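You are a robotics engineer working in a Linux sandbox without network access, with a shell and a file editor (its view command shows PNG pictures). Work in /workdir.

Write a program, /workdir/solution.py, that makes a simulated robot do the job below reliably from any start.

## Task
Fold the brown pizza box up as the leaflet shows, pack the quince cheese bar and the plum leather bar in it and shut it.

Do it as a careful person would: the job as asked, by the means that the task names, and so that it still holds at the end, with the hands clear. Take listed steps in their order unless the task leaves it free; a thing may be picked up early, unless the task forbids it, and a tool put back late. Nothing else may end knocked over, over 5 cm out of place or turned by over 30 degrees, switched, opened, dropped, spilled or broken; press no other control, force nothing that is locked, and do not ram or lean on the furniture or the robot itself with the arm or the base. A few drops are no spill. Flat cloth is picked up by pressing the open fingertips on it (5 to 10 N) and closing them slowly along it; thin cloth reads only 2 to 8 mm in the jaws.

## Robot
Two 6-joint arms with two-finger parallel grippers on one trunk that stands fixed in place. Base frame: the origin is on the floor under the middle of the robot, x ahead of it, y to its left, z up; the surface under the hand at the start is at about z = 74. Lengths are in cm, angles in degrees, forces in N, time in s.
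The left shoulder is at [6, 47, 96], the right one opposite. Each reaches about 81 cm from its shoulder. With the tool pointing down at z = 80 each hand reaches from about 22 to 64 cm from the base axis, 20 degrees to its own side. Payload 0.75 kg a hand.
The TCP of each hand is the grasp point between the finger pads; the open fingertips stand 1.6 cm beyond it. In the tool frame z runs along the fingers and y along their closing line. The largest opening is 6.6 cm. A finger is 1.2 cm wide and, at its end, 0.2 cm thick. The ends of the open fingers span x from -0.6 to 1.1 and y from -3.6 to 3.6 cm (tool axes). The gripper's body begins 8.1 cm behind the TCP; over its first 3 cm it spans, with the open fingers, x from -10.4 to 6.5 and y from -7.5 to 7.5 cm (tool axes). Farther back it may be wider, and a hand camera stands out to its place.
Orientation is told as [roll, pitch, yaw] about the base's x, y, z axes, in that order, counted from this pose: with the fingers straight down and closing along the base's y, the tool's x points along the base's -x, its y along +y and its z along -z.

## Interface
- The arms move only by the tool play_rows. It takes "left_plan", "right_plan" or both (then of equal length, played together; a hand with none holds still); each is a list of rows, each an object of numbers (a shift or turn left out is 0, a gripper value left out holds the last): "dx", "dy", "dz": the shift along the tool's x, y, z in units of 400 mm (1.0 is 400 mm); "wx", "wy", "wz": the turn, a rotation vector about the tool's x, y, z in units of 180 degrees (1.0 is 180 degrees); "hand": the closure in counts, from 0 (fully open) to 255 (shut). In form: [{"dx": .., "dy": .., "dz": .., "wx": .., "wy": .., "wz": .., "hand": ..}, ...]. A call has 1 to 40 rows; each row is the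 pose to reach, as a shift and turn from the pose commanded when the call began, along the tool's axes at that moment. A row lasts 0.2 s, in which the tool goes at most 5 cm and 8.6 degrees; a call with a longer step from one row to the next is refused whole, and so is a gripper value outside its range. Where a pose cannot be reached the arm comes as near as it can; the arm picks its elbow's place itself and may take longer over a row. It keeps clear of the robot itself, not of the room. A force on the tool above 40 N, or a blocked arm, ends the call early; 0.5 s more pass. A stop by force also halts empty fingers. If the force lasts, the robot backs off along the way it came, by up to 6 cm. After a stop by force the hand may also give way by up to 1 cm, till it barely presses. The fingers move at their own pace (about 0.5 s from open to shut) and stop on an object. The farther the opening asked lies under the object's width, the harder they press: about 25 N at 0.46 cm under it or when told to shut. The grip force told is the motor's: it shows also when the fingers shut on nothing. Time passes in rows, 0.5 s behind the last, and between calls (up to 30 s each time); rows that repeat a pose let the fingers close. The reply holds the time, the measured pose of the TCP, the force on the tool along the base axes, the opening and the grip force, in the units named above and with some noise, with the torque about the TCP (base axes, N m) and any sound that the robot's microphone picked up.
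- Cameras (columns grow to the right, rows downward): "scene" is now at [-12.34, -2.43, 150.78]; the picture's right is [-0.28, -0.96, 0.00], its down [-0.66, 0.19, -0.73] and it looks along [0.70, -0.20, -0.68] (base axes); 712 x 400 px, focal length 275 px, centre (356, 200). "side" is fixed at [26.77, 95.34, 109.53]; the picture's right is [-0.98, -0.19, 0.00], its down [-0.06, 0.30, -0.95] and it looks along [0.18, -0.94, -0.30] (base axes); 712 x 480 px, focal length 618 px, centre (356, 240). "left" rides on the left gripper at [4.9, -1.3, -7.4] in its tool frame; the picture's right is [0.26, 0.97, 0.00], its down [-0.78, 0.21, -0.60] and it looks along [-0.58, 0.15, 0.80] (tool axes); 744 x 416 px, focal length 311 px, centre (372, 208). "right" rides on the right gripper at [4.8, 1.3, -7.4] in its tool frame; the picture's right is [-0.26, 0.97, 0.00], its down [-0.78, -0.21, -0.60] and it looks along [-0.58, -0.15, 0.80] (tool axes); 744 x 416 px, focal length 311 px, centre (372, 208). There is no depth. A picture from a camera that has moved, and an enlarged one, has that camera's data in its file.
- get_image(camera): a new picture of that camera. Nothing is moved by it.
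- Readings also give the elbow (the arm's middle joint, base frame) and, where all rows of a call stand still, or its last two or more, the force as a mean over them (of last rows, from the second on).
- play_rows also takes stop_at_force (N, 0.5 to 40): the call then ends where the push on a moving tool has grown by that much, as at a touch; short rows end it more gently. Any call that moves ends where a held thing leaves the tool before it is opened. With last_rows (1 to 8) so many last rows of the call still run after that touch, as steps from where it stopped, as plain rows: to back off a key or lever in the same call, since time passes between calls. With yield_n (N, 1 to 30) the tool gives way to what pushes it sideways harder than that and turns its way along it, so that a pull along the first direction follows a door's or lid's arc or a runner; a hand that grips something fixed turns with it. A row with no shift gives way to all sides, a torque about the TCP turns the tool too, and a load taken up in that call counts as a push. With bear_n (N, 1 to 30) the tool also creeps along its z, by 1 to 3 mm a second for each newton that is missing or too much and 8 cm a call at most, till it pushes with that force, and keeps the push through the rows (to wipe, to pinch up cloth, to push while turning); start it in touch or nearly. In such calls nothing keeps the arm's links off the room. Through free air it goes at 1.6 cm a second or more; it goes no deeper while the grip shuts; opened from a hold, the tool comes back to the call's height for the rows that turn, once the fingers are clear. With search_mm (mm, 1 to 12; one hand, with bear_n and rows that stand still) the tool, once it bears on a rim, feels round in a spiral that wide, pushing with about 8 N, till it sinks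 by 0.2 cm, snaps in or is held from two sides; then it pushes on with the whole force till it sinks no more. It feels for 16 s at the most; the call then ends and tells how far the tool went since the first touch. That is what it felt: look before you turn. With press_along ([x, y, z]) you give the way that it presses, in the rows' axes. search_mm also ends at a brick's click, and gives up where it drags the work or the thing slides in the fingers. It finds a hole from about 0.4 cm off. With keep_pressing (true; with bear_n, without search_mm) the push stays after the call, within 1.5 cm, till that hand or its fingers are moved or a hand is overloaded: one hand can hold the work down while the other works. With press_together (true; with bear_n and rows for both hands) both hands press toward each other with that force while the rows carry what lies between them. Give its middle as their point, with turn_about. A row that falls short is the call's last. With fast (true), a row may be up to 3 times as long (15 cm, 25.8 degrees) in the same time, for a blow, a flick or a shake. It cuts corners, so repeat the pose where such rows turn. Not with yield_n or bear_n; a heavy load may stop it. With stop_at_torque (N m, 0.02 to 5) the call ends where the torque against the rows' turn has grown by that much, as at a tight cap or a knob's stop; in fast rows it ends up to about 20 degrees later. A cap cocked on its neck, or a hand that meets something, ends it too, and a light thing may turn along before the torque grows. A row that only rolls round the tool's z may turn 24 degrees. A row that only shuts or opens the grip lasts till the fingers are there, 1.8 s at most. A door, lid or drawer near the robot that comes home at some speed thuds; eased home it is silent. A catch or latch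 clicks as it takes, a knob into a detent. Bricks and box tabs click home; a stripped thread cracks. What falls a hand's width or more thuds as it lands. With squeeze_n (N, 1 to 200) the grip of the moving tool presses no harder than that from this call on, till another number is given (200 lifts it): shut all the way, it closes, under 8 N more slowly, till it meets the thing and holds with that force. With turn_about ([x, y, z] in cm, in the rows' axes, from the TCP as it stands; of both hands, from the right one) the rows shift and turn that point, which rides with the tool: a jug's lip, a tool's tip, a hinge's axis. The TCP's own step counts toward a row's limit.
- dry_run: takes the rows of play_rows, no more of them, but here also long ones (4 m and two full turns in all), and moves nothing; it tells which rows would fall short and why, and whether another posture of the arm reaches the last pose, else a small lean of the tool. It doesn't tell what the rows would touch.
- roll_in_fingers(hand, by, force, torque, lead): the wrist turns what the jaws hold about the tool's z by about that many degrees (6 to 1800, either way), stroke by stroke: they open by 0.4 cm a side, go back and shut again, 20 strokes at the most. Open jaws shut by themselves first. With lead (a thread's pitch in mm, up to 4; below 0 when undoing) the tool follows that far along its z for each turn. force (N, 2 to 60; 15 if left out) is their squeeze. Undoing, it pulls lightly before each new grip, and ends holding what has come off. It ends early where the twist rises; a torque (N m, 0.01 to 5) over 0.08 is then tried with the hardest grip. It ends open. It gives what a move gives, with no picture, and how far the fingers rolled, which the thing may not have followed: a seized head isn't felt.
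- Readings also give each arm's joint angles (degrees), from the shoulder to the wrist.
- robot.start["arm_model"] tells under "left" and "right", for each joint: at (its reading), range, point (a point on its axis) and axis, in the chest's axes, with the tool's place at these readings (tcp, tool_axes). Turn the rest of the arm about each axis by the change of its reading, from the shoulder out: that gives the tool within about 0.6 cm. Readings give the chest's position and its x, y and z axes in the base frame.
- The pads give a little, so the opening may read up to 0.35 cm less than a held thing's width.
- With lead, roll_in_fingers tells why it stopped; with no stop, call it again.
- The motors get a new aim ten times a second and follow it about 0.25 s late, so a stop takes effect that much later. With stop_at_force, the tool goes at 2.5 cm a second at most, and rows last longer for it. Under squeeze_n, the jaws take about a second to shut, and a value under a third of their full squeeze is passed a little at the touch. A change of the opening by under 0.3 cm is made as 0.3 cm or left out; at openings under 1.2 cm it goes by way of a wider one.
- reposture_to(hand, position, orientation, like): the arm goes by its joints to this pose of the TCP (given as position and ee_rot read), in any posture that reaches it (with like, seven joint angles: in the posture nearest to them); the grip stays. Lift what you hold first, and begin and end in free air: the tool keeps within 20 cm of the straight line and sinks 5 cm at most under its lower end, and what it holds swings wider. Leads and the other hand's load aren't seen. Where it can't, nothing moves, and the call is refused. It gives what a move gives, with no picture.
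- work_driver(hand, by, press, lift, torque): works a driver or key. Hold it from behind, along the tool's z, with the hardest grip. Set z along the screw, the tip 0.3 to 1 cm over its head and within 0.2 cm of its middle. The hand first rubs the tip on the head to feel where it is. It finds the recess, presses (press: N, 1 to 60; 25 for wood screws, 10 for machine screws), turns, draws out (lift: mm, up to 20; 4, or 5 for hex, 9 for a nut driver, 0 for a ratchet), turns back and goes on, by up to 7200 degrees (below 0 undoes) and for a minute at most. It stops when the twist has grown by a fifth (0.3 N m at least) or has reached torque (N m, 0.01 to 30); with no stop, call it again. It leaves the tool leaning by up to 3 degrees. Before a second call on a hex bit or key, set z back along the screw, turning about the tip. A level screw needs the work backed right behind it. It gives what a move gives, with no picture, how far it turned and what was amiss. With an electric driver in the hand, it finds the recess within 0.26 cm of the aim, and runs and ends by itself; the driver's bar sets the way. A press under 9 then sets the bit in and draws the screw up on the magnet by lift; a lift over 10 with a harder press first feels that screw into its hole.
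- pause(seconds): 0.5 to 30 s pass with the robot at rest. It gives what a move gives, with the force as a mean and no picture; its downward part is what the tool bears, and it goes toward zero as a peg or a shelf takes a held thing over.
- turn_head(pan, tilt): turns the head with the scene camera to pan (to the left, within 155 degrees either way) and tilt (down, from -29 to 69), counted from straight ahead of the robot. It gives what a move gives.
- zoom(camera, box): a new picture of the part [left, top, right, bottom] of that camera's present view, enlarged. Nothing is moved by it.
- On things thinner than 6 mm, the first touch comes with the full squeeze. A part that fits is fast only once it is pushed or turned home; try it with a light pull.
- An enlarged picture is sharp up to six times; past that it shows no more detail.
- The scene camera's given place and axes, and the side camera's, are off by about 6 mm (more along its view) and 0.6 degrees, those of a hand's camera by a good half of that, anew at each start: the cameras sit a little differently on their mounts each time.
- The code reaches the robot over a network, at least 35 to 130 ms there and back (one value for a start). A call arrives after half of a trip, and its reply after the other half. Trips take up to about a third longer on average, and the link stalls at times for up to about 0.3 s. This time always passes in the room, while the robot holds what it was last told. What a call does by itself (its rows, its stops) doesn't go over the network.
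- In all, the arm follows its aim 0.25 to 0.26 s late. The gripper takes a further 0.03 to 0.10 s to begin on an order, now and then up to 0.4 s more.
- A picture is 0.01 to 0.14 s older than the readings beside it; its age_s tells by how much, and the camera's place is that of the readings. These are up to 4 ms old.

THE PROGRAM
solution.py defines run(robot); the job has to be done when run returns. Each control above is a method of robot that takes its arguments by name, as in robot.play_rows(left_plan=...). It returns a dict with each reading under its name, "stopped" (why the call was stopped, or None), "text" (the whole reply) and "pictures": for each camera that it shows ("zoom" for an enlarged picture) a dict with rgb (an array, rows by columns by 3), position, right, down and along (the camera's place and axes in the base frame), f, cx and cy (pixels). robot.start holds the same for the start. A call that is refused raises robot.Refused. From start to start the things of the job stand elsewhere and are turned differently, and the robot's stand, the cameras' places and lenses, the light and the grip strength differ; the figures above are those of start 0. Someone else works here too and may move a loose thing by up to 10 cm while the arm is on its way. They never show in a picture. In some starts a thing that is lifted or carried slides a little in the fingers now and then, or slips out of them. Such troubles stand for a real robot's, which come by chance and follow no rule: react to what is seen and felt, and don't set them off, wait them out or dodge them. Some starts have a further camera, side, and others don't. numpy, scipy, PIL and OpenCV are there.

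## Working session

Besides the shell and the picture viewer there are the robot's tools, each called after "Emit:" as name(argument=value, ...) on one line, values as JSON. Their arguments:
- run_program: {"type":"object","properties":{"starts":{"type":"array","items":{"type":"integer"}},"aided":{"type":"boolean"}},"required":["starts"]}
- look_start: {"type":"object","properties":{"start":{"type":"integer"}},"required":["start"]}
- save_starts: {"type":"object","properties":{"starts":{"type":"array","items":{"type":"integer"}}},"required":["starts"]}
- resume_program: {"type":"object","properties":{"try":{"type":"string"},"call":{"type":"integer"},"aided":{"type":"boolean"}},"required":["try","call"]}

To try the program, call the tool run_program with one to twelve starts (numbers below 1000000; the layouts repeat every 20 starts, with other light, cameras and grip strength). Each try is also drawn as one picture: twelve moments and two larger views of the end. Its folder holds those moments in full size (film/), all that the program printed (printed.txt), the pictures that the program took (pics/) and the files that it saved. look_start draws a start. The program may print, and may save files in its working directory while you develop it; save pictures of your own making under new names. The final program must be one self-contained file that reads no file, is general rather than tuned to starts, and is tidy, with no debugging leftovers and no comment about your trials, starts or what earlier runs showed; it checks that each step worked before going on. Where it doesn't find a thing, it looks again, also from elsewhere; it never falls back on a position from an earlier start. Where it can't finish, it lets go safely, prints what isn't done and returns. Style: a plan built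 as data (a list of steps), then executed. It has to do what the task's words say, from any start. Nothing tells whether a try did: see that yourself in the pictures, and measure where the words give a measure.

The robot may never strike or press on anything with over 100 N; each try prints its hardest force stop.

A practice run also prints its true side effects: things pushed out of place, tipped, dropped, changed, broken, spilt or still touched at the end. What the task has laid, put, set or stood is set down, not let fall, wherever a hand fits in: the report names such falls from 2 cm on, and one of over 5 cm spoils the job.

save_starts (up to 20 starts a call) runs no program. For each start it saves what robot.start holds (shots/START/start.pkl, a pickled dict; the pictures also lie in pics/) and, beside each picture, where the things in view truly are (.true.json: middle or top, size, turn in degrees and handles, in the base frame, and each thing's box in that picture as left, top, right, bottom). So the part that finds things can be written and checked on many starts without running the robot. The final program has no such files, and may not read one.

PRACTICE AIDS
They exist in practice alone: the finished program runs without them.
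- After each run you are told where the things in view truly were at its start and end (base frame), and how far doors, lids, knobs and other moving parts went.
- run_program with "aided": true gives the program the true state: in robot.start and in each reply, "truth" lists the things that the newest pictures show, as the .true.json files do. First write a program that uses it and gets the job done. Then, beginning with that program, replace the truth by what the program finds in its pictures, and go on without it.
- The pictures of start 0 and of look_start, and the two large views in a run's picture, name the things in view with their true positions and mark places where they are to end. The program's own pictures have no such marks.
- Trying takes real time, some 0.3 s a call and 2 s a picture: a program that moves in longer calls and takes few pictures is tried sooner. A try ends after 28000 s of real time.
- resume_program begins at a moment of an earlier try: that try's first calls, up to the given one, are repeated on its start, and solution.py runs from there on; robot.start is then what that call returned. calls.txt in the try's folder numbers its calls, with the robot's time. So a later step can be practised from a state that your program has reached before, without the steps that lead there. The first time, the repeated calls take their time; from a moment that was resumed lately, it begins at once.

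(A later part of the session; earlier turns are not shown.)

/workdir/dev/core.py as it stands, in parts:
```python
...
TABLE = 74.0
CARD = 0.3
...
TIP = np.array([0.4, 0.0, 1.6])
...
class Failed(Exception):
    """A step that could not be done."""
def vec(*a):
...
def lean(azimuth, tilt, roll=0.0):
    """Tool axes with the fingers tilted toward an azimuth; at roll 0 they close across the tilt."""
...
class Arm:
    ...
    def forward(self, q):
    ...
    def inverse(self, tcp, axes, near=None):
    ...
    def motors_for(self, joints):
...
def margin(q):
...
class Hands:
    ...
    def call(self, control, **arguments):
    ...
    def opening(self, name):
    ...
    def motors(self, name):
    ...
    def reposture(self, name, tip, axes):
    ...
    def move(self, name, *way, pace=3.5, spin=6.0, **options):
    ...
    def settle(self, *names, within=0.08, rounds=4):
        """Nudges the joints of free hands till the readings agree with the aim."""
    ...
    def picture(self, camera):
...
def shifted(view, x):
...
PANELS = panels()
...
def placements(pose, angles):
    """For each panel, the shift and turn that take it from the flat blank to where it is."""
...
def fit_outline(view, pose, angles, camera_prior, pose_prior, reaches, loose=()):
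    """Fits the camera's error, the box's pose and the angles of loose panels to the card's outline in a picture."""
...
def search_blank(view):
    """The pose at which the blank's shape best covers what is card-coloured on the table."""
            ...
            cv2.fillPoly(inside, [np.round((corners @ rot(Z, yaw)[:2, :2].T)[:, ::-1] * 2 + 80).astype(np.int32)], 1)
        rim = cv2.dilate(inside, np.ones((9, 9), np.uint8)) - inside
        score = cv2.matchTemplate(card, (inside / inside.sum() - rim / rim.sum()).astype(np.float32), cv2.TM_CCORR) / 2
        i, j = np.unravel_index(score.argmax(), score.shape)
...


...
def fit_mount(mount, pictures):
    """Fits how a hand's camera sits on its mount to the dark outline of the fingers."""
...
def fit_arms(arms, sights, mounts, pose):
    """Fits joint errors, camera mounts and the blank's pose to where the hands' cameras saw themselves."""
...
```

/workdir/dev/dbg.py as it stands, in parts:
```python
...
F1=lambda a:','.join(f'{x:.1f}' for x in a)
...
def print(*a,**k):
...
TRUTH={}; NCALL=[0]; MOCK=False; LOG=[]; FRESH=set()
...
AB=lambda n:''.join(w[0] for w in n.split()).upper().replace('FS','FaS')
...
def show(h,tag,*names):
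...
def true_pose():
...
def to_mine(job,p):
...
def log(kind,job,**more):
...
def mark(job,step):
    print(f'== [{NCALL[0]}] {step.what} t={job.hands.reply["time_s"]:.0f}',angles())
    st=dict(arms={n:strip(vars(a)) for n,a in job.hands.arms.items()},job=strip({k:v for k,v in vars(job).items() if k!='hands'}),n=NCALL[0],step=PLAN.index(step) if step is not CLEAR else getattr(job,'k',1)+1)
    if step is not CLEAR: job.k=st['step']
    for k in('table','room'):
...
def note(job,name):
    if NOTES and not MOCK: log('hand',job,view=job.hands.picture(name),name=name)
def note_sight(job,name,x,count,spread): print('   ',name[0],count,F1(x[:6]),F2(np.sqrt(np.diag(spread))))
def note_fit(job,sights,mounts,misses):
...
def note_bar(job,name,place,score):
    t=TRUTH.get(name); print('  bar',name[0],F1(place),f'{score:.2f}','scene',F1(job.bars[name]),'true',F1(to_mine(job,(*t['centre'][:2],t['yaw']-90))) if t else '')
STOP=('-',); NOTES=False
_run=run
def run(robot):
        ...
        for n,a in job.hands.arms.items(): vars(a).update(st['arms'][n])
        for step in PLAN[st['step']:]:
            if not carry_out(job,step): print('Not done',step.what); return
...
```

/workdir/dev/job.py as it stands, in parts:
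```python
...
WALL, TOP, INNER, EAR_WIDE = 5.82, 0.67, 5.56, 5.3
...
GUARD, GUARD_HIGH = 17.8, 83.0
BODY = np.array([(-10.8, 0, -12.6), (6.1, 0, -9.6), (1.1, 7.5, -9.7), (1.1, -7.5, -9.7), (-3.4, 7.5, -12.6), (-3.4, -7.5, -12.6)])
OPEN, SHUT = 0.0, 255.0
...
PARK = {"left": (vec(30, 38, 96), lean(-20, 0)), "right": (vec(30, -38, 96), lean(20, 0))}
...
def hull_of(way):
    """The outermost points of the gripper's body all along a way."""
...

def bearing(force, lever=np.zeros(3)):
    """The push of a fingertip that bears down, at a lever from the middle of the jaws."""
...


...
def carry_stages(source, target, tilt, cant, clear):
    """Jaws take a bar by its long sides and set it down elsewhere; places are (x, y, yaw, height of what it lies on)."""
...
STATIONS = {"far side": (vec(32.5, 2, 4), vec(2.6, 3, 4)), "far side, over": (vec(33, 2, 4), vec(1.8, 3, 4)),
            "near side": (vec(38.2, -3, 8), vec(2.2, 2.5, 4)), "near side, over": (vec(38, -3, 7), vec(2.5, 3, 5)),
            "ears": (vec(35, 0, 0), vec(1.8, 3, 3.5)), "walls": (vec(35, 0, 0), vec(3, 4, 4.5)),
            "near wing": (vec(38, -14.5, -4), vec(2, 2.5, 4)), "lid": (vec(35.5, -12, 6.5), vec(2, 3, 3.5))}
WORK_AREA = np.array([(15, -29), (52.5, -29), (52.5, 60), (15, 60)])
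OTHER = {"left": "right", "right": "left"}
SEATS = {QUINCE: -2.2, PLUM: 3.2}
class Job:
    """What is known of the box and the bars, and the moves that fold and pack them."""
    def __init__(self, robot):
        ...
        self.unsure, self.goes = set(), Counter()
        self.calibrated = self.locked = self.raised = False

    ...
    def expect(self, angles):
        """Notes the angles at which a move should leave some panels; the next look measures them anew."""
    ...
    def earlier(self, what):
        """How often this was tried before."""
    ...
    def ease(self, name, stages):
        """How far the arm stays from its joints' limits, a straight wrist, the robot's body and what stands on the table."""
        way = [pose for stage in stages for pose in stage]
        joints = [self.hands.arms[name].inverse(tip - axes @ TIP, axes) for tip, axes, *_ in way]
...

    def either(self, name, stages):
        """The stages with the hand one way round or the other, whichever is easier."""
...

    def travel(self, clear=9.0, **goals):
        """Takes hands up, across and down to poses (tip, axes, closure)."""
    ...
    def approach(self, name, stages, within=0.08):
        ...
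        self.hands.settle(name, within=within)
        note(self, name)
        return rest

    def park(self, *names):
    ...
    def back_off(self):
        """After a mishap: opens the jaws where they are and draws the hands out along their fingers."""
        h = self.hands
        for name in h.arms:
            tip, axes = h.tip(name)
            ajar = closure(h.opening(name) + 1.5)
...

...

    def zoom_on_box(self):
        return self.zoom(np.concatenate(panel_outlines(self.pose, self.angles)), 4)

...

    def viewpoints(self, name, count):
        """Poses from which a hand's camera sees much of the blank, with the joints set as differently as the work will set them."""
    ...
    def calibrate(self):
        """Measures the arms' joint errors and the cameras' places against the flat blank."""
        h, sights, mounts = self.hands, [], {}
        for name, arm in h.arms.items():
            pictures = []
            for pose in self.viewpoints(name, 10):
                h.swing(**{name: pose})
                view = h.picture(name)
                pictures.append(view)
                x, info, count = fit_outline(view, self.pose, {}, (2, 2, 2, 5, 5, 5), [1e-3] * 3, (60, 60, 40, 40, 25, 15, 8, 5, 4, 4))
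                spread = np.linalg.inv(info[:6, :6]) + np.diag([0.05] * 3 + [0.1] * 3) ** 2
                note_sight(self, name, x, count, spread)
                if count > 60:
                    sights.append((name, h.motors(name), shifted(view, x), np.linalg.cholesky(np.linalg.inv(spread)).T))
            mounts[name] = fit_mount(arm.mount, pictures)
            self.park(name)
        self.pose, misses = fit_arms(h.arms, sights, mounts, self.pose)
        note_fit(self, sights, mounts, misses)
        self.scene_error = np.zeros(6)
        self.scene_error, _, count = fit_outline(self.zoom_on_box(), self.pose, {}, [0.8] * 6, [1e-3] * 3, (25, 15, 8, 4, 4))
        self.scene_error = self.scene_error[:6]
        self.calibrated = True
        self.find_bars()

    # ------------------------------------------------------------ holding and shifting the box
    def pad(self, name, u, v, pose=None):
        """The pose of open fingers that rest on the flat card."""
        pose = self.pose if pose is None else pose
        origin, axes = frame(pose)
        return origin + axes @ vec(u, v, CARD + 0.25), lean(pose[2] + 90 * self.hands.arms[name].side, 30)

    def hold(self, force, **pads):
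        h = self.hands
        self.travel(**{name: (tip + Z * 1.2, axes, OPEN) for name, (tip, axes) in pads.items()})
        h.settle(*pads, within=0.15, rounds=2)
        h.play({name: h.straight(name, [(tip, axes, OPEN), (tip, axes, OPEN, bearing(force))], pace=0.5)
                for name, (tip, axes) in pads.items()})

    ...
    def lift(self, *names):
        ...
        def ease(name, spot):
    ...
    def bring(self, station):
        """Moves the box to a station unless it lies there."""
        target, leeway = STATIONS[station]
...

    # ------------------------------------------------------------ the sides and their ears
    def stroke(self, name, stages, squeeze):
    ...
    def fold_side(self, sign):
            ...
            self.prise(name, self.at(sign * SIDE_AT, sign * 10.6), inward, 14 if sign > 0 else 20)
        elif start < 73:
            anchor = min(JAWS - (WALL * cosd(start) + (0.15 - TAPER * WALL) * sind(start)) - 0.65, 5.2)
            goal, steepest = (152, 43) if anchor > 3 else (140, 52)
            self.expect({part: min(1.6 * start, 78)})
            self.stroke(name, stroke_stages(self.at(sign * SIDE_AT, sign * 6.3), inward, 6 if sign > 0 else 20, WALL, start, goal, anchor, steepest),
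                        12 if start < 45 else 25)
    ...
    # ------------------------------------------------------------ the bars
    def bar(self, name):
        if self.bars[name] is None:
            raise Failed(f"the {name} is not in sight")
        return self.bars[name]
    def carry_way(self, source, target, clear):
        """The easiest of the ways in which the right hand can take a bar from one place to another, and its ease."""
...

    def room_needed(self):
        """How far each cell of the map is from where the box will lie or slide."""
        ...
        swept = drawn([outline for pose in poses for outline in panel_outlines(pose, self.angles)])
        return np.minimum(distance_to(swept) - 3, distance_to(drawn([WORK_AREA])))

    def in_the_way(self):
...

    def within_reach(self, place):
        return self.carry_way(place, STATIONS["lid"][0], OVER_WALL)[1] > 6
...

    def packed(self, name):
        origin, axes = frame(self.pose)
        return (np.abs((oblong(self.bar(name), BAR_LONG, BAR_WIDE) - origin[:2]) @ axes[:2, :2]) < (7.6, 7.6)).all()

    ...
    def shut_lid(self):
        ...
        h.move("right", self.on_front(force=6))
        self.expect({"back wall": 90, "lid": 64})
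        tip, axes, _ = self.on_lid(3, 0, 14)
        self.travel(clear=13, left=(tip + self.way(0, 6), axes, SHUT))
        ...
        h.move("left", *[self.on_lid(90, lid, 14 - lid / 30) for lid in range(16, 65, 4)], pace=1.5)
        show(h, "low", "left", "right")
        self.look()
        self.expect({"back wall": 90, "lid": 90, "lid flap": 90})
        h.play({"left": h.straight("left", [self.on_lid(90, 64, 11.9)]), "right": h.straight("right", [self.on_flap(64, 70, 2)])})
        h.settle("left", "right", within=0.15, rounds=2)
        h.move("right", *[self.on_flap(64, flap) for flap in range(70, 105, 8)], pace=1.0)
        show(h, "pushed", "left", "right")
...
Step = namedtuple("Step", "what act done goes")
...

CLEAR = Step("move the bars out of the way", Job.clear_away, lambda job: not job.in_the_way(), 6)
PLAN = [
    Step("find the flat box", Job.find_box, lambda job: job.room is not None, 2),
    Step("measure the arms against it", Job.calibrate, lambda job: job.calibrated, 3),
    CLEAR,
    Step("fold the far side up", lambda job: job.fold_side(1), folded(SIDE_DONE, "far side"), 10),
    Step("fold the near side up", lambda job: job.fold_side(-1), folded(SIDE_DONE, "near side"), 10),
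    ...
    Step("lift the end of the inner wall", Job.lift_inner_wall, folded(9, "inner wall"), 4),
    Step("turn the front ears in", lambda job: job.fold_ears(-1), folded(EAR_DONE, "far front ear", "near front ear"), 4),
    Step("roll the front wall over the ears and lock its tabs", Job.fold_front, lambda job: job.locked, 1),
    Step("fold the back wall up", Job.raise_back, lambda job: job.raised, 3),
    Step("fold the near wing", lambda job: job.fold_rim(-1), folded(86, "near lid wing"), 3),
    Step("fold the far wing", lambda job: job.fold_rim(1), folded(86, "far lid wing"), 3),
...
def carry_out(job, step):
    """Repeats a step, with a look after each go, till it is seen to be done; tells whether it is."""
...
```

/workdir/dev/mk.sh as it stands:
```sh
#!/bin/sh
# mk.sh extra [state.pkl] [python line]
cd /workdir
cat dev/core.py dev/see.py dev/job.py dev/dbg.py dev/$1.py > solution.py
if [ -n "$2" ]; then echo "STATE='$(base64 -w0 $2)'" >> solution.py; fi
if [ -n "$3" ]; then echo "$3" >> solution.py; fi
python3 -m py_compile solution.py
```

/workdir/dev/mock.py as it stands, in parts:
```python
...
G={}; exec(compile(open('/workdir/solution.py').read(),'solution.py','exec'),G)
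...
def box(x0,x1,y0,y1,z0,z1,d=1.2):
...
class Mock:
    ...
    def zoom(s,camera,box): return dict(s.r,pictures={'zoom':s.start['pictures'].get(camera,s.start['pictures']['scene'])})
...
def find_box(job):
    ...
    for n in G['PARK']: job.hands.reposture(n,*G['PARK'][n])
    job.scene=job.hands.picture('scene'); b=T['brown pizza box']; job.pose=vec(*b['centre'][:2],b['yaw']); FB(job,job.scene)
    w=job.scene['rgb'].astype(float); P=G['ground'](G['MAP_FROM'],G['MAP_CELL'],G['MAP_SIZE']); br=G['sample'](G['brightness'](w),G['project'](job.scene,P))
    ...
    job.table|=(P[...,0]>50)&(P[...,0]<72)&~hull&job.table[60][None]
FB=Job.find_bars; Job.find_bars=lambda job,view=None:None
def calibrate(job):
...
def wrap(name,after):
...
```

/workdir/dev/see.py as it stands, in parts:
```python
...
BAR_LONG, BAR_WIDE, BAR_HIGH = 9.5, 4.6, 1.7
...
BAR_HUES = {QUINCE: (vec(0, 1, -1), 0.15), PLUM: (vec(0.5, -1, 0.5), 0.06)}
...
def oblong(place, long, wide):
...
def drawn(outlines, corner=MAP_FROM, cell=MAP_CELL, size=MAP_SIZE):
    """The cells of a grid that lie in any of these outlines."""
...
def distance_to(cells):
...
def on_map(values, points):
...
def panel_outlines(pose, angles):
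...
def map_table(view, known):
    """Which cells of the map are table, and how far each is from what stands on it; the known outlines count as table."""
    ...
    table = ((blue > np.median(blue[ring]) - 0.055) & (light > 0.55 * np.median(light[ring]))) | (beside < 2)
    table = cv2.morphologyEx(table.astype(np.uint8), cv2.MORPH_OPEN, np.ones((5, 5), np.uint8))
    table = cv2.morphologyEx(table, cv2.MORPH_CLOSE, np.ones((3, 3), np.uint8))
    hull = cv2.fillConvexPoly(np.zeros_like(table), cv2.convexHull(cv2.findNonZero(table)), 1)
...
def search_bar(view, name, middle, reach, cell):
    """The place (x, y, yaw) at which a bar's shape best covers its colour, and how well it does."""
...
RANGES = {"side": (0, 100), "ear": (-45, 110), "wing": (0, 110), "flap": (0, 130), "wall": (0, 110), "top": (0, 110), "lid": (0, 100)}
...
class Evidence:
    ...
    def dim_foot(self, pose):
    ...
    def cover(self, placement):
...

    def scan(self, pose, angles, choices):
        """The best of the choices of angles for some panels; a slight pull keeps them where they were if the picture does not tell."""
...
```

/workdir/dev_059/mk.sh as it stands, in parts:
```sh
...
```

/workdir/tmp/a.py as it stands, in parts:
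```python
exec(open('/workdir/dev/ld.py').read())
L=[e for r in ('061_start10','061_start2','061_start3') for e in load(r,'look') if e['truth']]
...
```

```bash
cd /workdir; export OMP_NUM_THREADS=1 OPENBLAS_NUM_THREADS=1
python3 - <<'EOF'
import sys; sys.path.insert(0,'/workdir/dev'); from ed import E
s=E('see')
s.rep("np.ones((9, 9), np.uint8))\n        self.lines = cv2.GaussianBlur(np.clip(lines / 0.45, 0, 1), (0, 0), 1.0)","np.ones((5, 5), np.uint8))\n        self.lines = cv2.GaussianBlur(np.clip(lines / 0.35, 0, 1), (0, 0), 0.7)")
s.cut("    def scan(self",None,'''    def scan(self, pose, angles, choices, pull=0.004):
        """The best of the choices of angles for some panels; a slight pull keeps them where they were if the picture does not tell."""
        tries = [dict(zip(choices, values)) for values in product(*choices.values())]
        return {**angles, **max(tries, key=lambda t: self.score(pose, {**angles, **t}) - pull * sum(abs(t[p] - angles[p]) for p in t))}

    def misfit(self, pose, angles):
        """The share of the box's shape in which the picture shows table."""
        return (self.card[self.cover(placements(pose, angles)) > 0] < -0.5).mean()


def fit_box(view, pose, angles, reaches, loose=()):
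    """The pose and the loose panels' angles that fit the outline best, and how many of its points agree."""
    x, _, count = fit_outline(view, pose, angles, [1e-3] * 6, (2, 2, 4), reaches, loose)
    return pose + x[6:9], {**angles, **{part: angles[part] + a for part, a in zip(loose, x[9:])}}, count


def measure_box(view, pose, angles, unsure, turns):
    """The box's pose and angles in a picture, from where they were expected, and the misfit; unsure panels are sought at any angle."""
    evidence = Evidence(view)
    parts = [part for part in PANELS if part in unsure]
    bent = [part for part in PANELS if part in unsure or abs(angles[part]) > 3]

    def span(part, step):
        return np.r_[angles[part], np.arange(*RANGES[part.split()[-1]], step)]

    pose = fit_box(view, evidence.locate(pose, angles, turns), angles, (16, 8, 4), bent)[0]
    evidence.dim_foot(pose)
    for chain in CHAINS:
        if unsure.issuperset(chain):
            angles = evidence.scan(pose, angles, {part: span(part, 22.0) for part in chain})
    for _ in range(2):
        for part in parts:
            angles = evidence.scan(pose, angles, {part: span(part, 2.0)})
        pose = fit_box(view, pose, angles, (6, 3, 3), bent)[0]
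    for part in bent:
        angles = evidence.scan(pose, angles, {part: angles[part] + np.arange(-8, 8.1, 1.0)}, 0.004 if part in unsure else 0.06)
    pose, angles, count = fit_box(view, pose, angles, (3, 3), bent)
    return pose, angles, evidence.misfit(pose, angles) if count > 40 else 1.0


def apart(a, b):
    """How far two poses differ, in cm at the box's rim."""
    return np.linalg.norm((a - b)[:2]) + abs(wrap(a[2] - b[2])) / 5
''')
j=E('job')
j.rep("WORK_AREA = np.array([(15, -29), (52.5, -29), (52.5, 60), (15, 60)])","WORK_AREA = np.array([(15, -29), (52.5, -29), (52.5, 60), (15, 60)])\nROLL_LANE = np.array([(27, -40), (43.5, -40), (43.5, 0), (27, 0)])")
j.rep('"walls": (vec(35, 0, 0), vec(3, 4, 4.5))','"walls": (vec(35, 1, 0), vec(3, 4, 4.5))').rep('"ears": (vec(35, 0, 0)','"ears": (vec(35, 1, 0)')
j.rep("self.calibrated = self.locked = self.raised = False","self.calibrated = self.locked = self.raised = self.troubled = False")
j.cut("        way = [pose for stage in stages","    def either",'''        arm, way = self.hands.arms[name], [pose for stage in stages for pose in stage]
        joints = [arm.inverse(tip - axes @ TIP, axes) for tip, axes, *_ in way]
        if any(q is None for q in joints) or np.abs(np.diff(joints, axis=0)).max(initial=0) > 120:
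            return -99
        body = hull_of(way)
        tcp, axes = arm.forward(arm.motors_for(joints[guard_gaps(body).argmin() // len(BODY)]))
        own = min(10 * guard_gaps(hull_of([(tcp + axes @ TIP, axes)])).min(),
                  *(min(margin(q), q[4] + 0.01 * (180 - abs(q[5]))) for q in joints))
        return own - 60 if own < 4 else min(own, 5 * on_map(self.room, body - 0.2 * (body[:, 2:] - TABLE) * X).min())

''')
j.rep("def bearing(force",'''def guard_gaps(points):
    """How far points are ahead of the robot's own body."""
    return points[:, 0] + 0.4 * np.maximum(0, points[:, 2] - GUARD_HIGH) - GUARD


def bearing(force''')
j.rep("        note(self, name)\n        return rest","        self.confirm()\n        return rest")
j.rep("""        h = self.hands
        for name in h.arms:
            tip, axes = h.tip(name)""","""        h, self.troubled = self.hands, True
        for name in h.arms:
            tip, axes = h.tip(name)""")
j.cut("    def zoom_on_box","    def viewpoints",'''    def zoom_on_box(self, border=3.0):
        return self.zoom(np.concatenate(panel_outlines(self.pose, self.angles) + panel_outlines(self.pose, {})), border)

    def look(self):
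        """Measures the box's pose and folds; where they don't fit the picture, it looks wider and doubts every fold."""
        for border, swing in ((3, 14), (3, 6), (14, 45), (3, 6), (3, 6)):
            view, before = self.zoom_on_box(border), self.pose
            note_look(self, view)
            self.pose, angles, misfit = measure_box(view, self.pose, self.angles, self.unsure, range(-swing, swing + 1, 2))
            note_seen(self, angles, misfit)
            if border < 10 and misfit < 0.02 and apart(self.pose, before) < 3:
                self.angles, self.unsure = angles, set()
                return
            if border > 10:
                self.unsure.update(part for part in PANELS if "tab" not in part)
        raise Failed("the box does not look as it should")

    def confirm(self):
        """Makes sure that the box still lies where a hand is about to touch it."""
        view = self.zoom_on_box()
        here, _, stayed = fit_box(view, self.pose, self.angles, (4, 3))
        there, _, moved = fit_box(view, Evidence(view).locate(self.pose, self.angles, range(-15, 16, 3)), self.angles, (10, 5, 3))
        note_confirm(self, view, here, stayed, there, moved)
        if moved > max(40, 1.15 * stayed + 10) and apart(there, self.pose) > 1.2:
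            raise Failed("the box has been moved")

    def find_box(self):
        h = self.hands
        for name in PARK:
            h.reposture(name, *PARK[name])
        for pan, tilt in ((8, 56), (8, 45), (35, 50), (-20, 50)):
            h.call("turn_head", pan=pan, tilt=tilt)
            self.scene = h.picture("scene")
            self.pose, score = search_blank(self.scene)
            if score > 0.4:
                return self.survey()
        raise Failed("no flat box is in sight")

    def survey(self):
        """Finds the bars and maps the table around them and the box."""
        view = self.find_bars()
        known = [oblong(place, BAR_LONG + 1, BAR_WIDE + 1) for place in self.bars.values() if place is not None]
        self.table, self.room = map_table(view, known + panel_outlines(self.pose, self.angles))

    def find_bars(self):
        view = shifted(self.hands.picture("scene"), self.scene_error)
        for name in BAR_HUES:
            place, score = search_bar(view, name, vec(45, -10), 36, 0.4)
            self.bars[name] = place if score > 0.3 else None
            note_bar(self, name, place, score)
        return view

    def bar(self, name):
        """Where a bar lies; if the head does not see it, the right hand's camera looks from above."""
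        for x, y in product((36, 50, 27), (-12, -30)):
            if self.bars[name] is None:
                over = self.either("right", [[(vec(x, y, TABLE + 18), lean(60, 15), OPEN)]])
                if self.ease("right", over) > 5:
                    self.travel(clear=18, right=over[0][0])
                    place, score = search_bar(self.hands.picture("right"), name, vec(x, y), 20, 0.3)
                    self.bars[name] = place if score > 0.4 else None
        if self.bars[name] is None:
            raise Failed(f"the {name} is not in sight")
        return self.bars[name]

''')
j.cut("        h, sights, mounts = self.hands","    # ------------------------------------------------------------ holding",'''        h, sights, mounts = self.hands, [], {}
        self.park()
        self.scene_error = np.zeros(6)
        self.pose = search_blank(h.picture("scene"))[0]
        self.pose = self.pose + fit_outline(self.zoom_on_box(), self.pose, {}, [0.6] * 6, (3, 3, 5), (25, 15, 8, 4, 4))[0][6:]
        self.align_scene()
        for name, arm in h.arms.items():
            pictures = []
            for pose in self.viewpoints(name, 10):
                h.swing(**{name: pose})
                view = h.picture(name)
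                pictures.append(view)
                x, info, count = fit_outline(view, self.pose, {}, (2, 2, 2, 5, 5, 5), [1e-3] * 3, (60, 60, 40, 40, 25, 15, 8, 5, 4, 4))
                spread = np.linalg.inv(info[:6, :6]) + np.diag([0.05] * 3 + [0.1] * 3) ** 2
                note_sight(self, name, x, count, spread)
                if count > 60:
                    sights.append((name, h.motors(name), shifted(view, x), np.linalg.cholesky(np.linalg.inv(spread)).T))
            mounts[name] = fit_mount(arm.mount, pictures)
            self.park(name)
            self.confirm()
        self.pose, misses = fit_arms(h.arms, sights, mounts, self.pose)
        note_fit(self, sights, mounts, misses)
        agreed = Counter(sight[0] for sight, miss in zip(sights, misses) if np.linalg.norm(miss[:3]) < 0.5)
        if min(agreed[name] for name in h.arms) < 6:
            raise Failed("the hands' pictures do not agree")
        self.align_scene()
        self.survey()
        self.calibrated = True

    def align_scene(self):
        """Corrects the head camera's place so that it shows the flat blank at its pose."""
        self.scene_error = np.zeros(6)
        self.scene_error = fit_outline(self.zoom_on_box(), self.pose, {}, [0.8] * 6, [1e-3] * 3, (25, 15, 8, 4, 4))[0][:6]

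''')
j.rep("        h.settle(*pads, within=0.15, rounds=2)\n","        h.settle(*pads, within=0.15, rounds=2)\n        self.confirm()\n")
j.cut("        \"\"\"Moves the box to a station unless","    # ------------------------------------------------------------ the sides",'''        """Moves the box to a station unless it lies there; after a mishap, nearer to the station's middle."""
        (target, leeway), share = STATIONS[station], 0.4 if self.troubled else 1.0
        self.troubled = False
        for _ in range(5):
            if (np.abs(self.pose - target) < leeway * share).all():
                return
            (self.shift if self.locked else self.drag)(target)
            self.park()
            self.look()
            share = 1.0
        raise Failed("the box does not follow the hands")

''')
j.rep("""        elif start < 73:
            anchor""","""        elif start < 73:
            # The head sees the far side face on from 30 to 50 degrees; a stroke bears too low a guess, but not too high a one.
            start = min(start, 34) if sign > 0 and start < 52 else start
            start = max(10, start - 4 * (self.earlier((part, start // 12)) % 3))
            anchor""")
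j.rep("self.expect({part: min(1.6 * start, 78)})","self.expect({part: np.interp(start, (12, 26, 35, 65), (25, 35, 65, 77))})")
j.cut("    def bar(self, name):\n        if self.bars[name] is None:\n            raise","    def room_needed",'''    def carry_way(self, source, target, clear, wanted=15):
        """The first of the right hand's ways to take a bar from one place to another that is easy enough, else the easiest; and its ease."""
        on_card, best = drawn(panel_outlines(self.pose, self.angles)), (None, -999)
        cants, tilts = ((0, 12, -12), (0, 12, 24, 36)) if clear < WALL else ((0,), (0, 12, 24))
        for cant, tilt, a, b in product(cants, tilts, (0, 180), (0, 180)):
            ends = [np.r_[place[:2], place[2] + turned, CARD * on_map(on_card, place[None])[0]] for place, turned in ((source, a), (target, b))]
            way = self.either("right", carry_stages(*ends, tilt, cant, clear))
            best = max(best, (way, self.ease("right", way)), key=lambda choice: choice[1])
            if best[1] > wanted:
                break
        return best

    def holds_bar(self):
        return abs(self.hands.opening("right") - BAR_WIDE) < 0.4

    def carry(self, name, target, clear):
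        """Takes a bar to a place; from above it, the hand's camera first checks that it is still where it was seen."""
        h, wanted = self.hands, 15 + 6 * self.earlier((name, "grip"))
        for _ in range(3):
            (above, *_), _ = self.carry_way(self.bar(name), target, clear, wanted)
            self.travel(right=above[1])
            h.settle("right", within=0.15)
            place, score = search_bar(h.picture("right"), name, self.bar(name), 11, 0.2)
            note_bar(self, name, place, score)
            if score < 0.4:
                raise Failed(f"the {name} is not where it was")
            if np.linalg.norm((place - self.bar(name))[:2]) < 1.2 and abs(wrap(2 * (place - self.bar(name))[2])) < 20:
                break
            self.bars[name] = place
        (above, take, lift, across, lower, leave), _ = self.carry_way(self.bar(name), target, clear, wanted)
        h.move("right", above[1], *take, pace=1.2, squeeze_n=6)
        self.goes[name, "grip"] = 0
        for leg, pace in ((lift, 2.5), (across, 2.0), (lower, 1.0)):
            show(h, "carry", "right")
            if not self.holds_bar():
                raise Failed(f"the {name} is not between the fingers")
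            try:
                h.move("right", *leg, pace=pace)
            except Failed:
                if self.holds_bar() and leg is not lower:
                    h.move("right", *lift[::-1], take[-1], pace=1.5)
                raise
        show(h, "put", "right")
        h.move("right", *leave, pace=1.5)

''')
j.rep("distance_to(drawn([WORK_AREA])))","distance_to(drawn([WORK_AREA] if self.locked else [WORK_AREA, ROLL_LANE])))")
j.rep("""    def within_reach(self""","""    def is_clear(self):
        self.find_bars()
        return not self.in_the_way()

    def within_reach(self""")
j.rep("lambda job: not job.in_the_way(), 6)","Job.is_clear, 6)")
j.rep("""    def packed(self, name):
        origin""","""    def packed(self, name):
        self.find_bars()
        origin""")
j.rep("""        self.expect({"back wall": 90, "lid": 64})
""","""        self.expect({"back wall": 90, "lid": 64})
""").rep("""        show(h, "low", "left", "right")
        self.look()
""","""        show(h, "low", "left", "right")
        view = self.zoom_on_box()
        note_look(self, view)
        self.pose = fit_box(view, self.pose, self.angles, (12, 6, 3, 3), ("back wall", "lid", "lid flap"))[0]
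        note_seen(self, self.angles, 0)
""")
j.rep("""    Step("turn the front ears in\"""","""    CLEAR,
    Step("turn the front ears in\"""").rep("""    Step("fold the near wing\"""","""    CLEAR,
    Step("fold the near wing\"""")
d=E('dbg')
d.rep("def note_sight(",'''def note_look(job,view): log('look',job,view=view)
def note_seen(job,ang,misfit):
    s=' '.join(f"{AB(p)}={ang[p]:.0f}"+(f"({TRUTH[p]['now']:.0f})" if p in TRUTH and abs(TRUTH[p].get('now',0)-ang[p])>2.5 else '') for p in PANELS if p in job.unsure or (abs(TRUTH.get(p,{}).get('now',ang[p])-ang[p])>2.5))
    print(f'  [{NCALL[0]}] look',F1(job.pose),'err',F1(job.pose-to_mine(job,true_pose())) if TRUTH else '',f'mis {misfit:.3f}',s)
def note_confirm(job,view,here,stayed,there,moved):
    log('confirm',job,view=view)
    if apart(here,job.pose)>.4 or apart(there,job.pose)>.6 or stayed<60: print(f'  [{NCALL[0]}] confirm',F1(here-job.pose),stayed,F1(there-job.pose),moved)
def note_sight(''')
d.rep("'scene',F1(job.bars[name]),'true',F1(to_mine(job,(*t['centre'][:2],t['yaw']-90))) if t else '')","'true',F1(to_mine(job,(*t['centre'][:2],(t['yaw'])%180-90))) if t and hasattr(job,'gauge') else '')")
d.rep("step=PLAN.index(step) if step is not CLEAR else getattr(job,'k',1)+1)\n    if step is not CLEAR: job.k=st['step']","step=K[0])")
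d.rep("STOP=('-',)","K=[-1]\n_co=carry_out\ndef carry_out(job,step): K[0]+=1; return _co(job,step)\nSTOP=('-',)").rep("        for step in PLAN[st['step']:]:","        K[0]=st['step']-1\n        for step in PLAN[st['step']:]:")
open('dev/plain.py','w').write('')
m=E('mock')
m.rep("FB(job,job.scene)","FB(job); SV(job)").rep("FB=Job.find_bars; Job.find_bars=lambda job,view=None:None","FB=Job.find_bars; SV=Job.survey; Job.find_bars=lambda job:job.scene; Job.confirm=lambda job:None; G['fit_box']=lambda v,p,a,*r:(p,a,99); G['note_look']=G['note_seen']=G['note_bar']=lambda *a:None")
EOF
sh dev/mk.sh plain; time (python3 dev/mock.py 0 1 2 3 4 5 6 7 8 9 > tmp/m1 & python3 dev/mock.py 10 11 12 13 14 15 16 17 18 19 > tmp/m2; wait); cat tmp/m1 tmp/m2
```

```text
0 plays 555 q [ 48. -35.  90.] ok
1 plays 568 p [ 56. -12.  90.] q [ 56. -25.  90.] ok
2 plays 567 p [ 56. -15.  90.] q [ 50. -33.   0.] ok
3 plays 568 p [ 48. -35.  90.] q [ 56. -24.  90.] ok
4 plays 567 q [ 50. -33.   0.] q [ 36. -14.   6.] ok
5 plays 567 p [ 56. -18.  90.] q [ 50. -33.   0.] ok
6 plays 567 q [ 32. -44.   0.] q [ 36. -14.   6.] ok
7 plays 566 p [ 50. -33.   0.] q [ 32. -44.   0.] ok
8 plays 567 p [ 56. -24.  90.] q [ 48. -35.  90.] ok
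9 plays 566 p [ 32. -44.   0.] q [ 58. -16.  90.] ok
10 plays 567 q [ 32. -44.   0.] q [ 36. -14.   6.] ok
11 plays 568 p [ 56. -12.  90.] q [ 50. -33.   0.] ok
12 plays 567 p [ 56. -13.  90.] q [ 56. -26.  90.] ok
13 plays 568 p [ 56. -30.  90.] q [ 34. -44.   0.] ok
14 plays 567 p [ 56. -23.  90.] q [ 48. -35.  90.] ok
15 plays 568 p [ 56. -22.  90.] q [ 48. -35.  90.] ok
16 plays 567 q [ 58. -13.  90.] p [ 50. -33.   0.] ok
17 plays 568 p [ 56. -18.  90.] q [ 50. -33.   0.] ok
18 plays 568 p [ 50. -33.   0.] q [ 56. -19.  90.] ok
19 plays 567 p [ 56. -14.  90.] q [ 48. -35.  90.] ok
real	1m31.477s
user	3m1.207s
sys	0m0.228s
```

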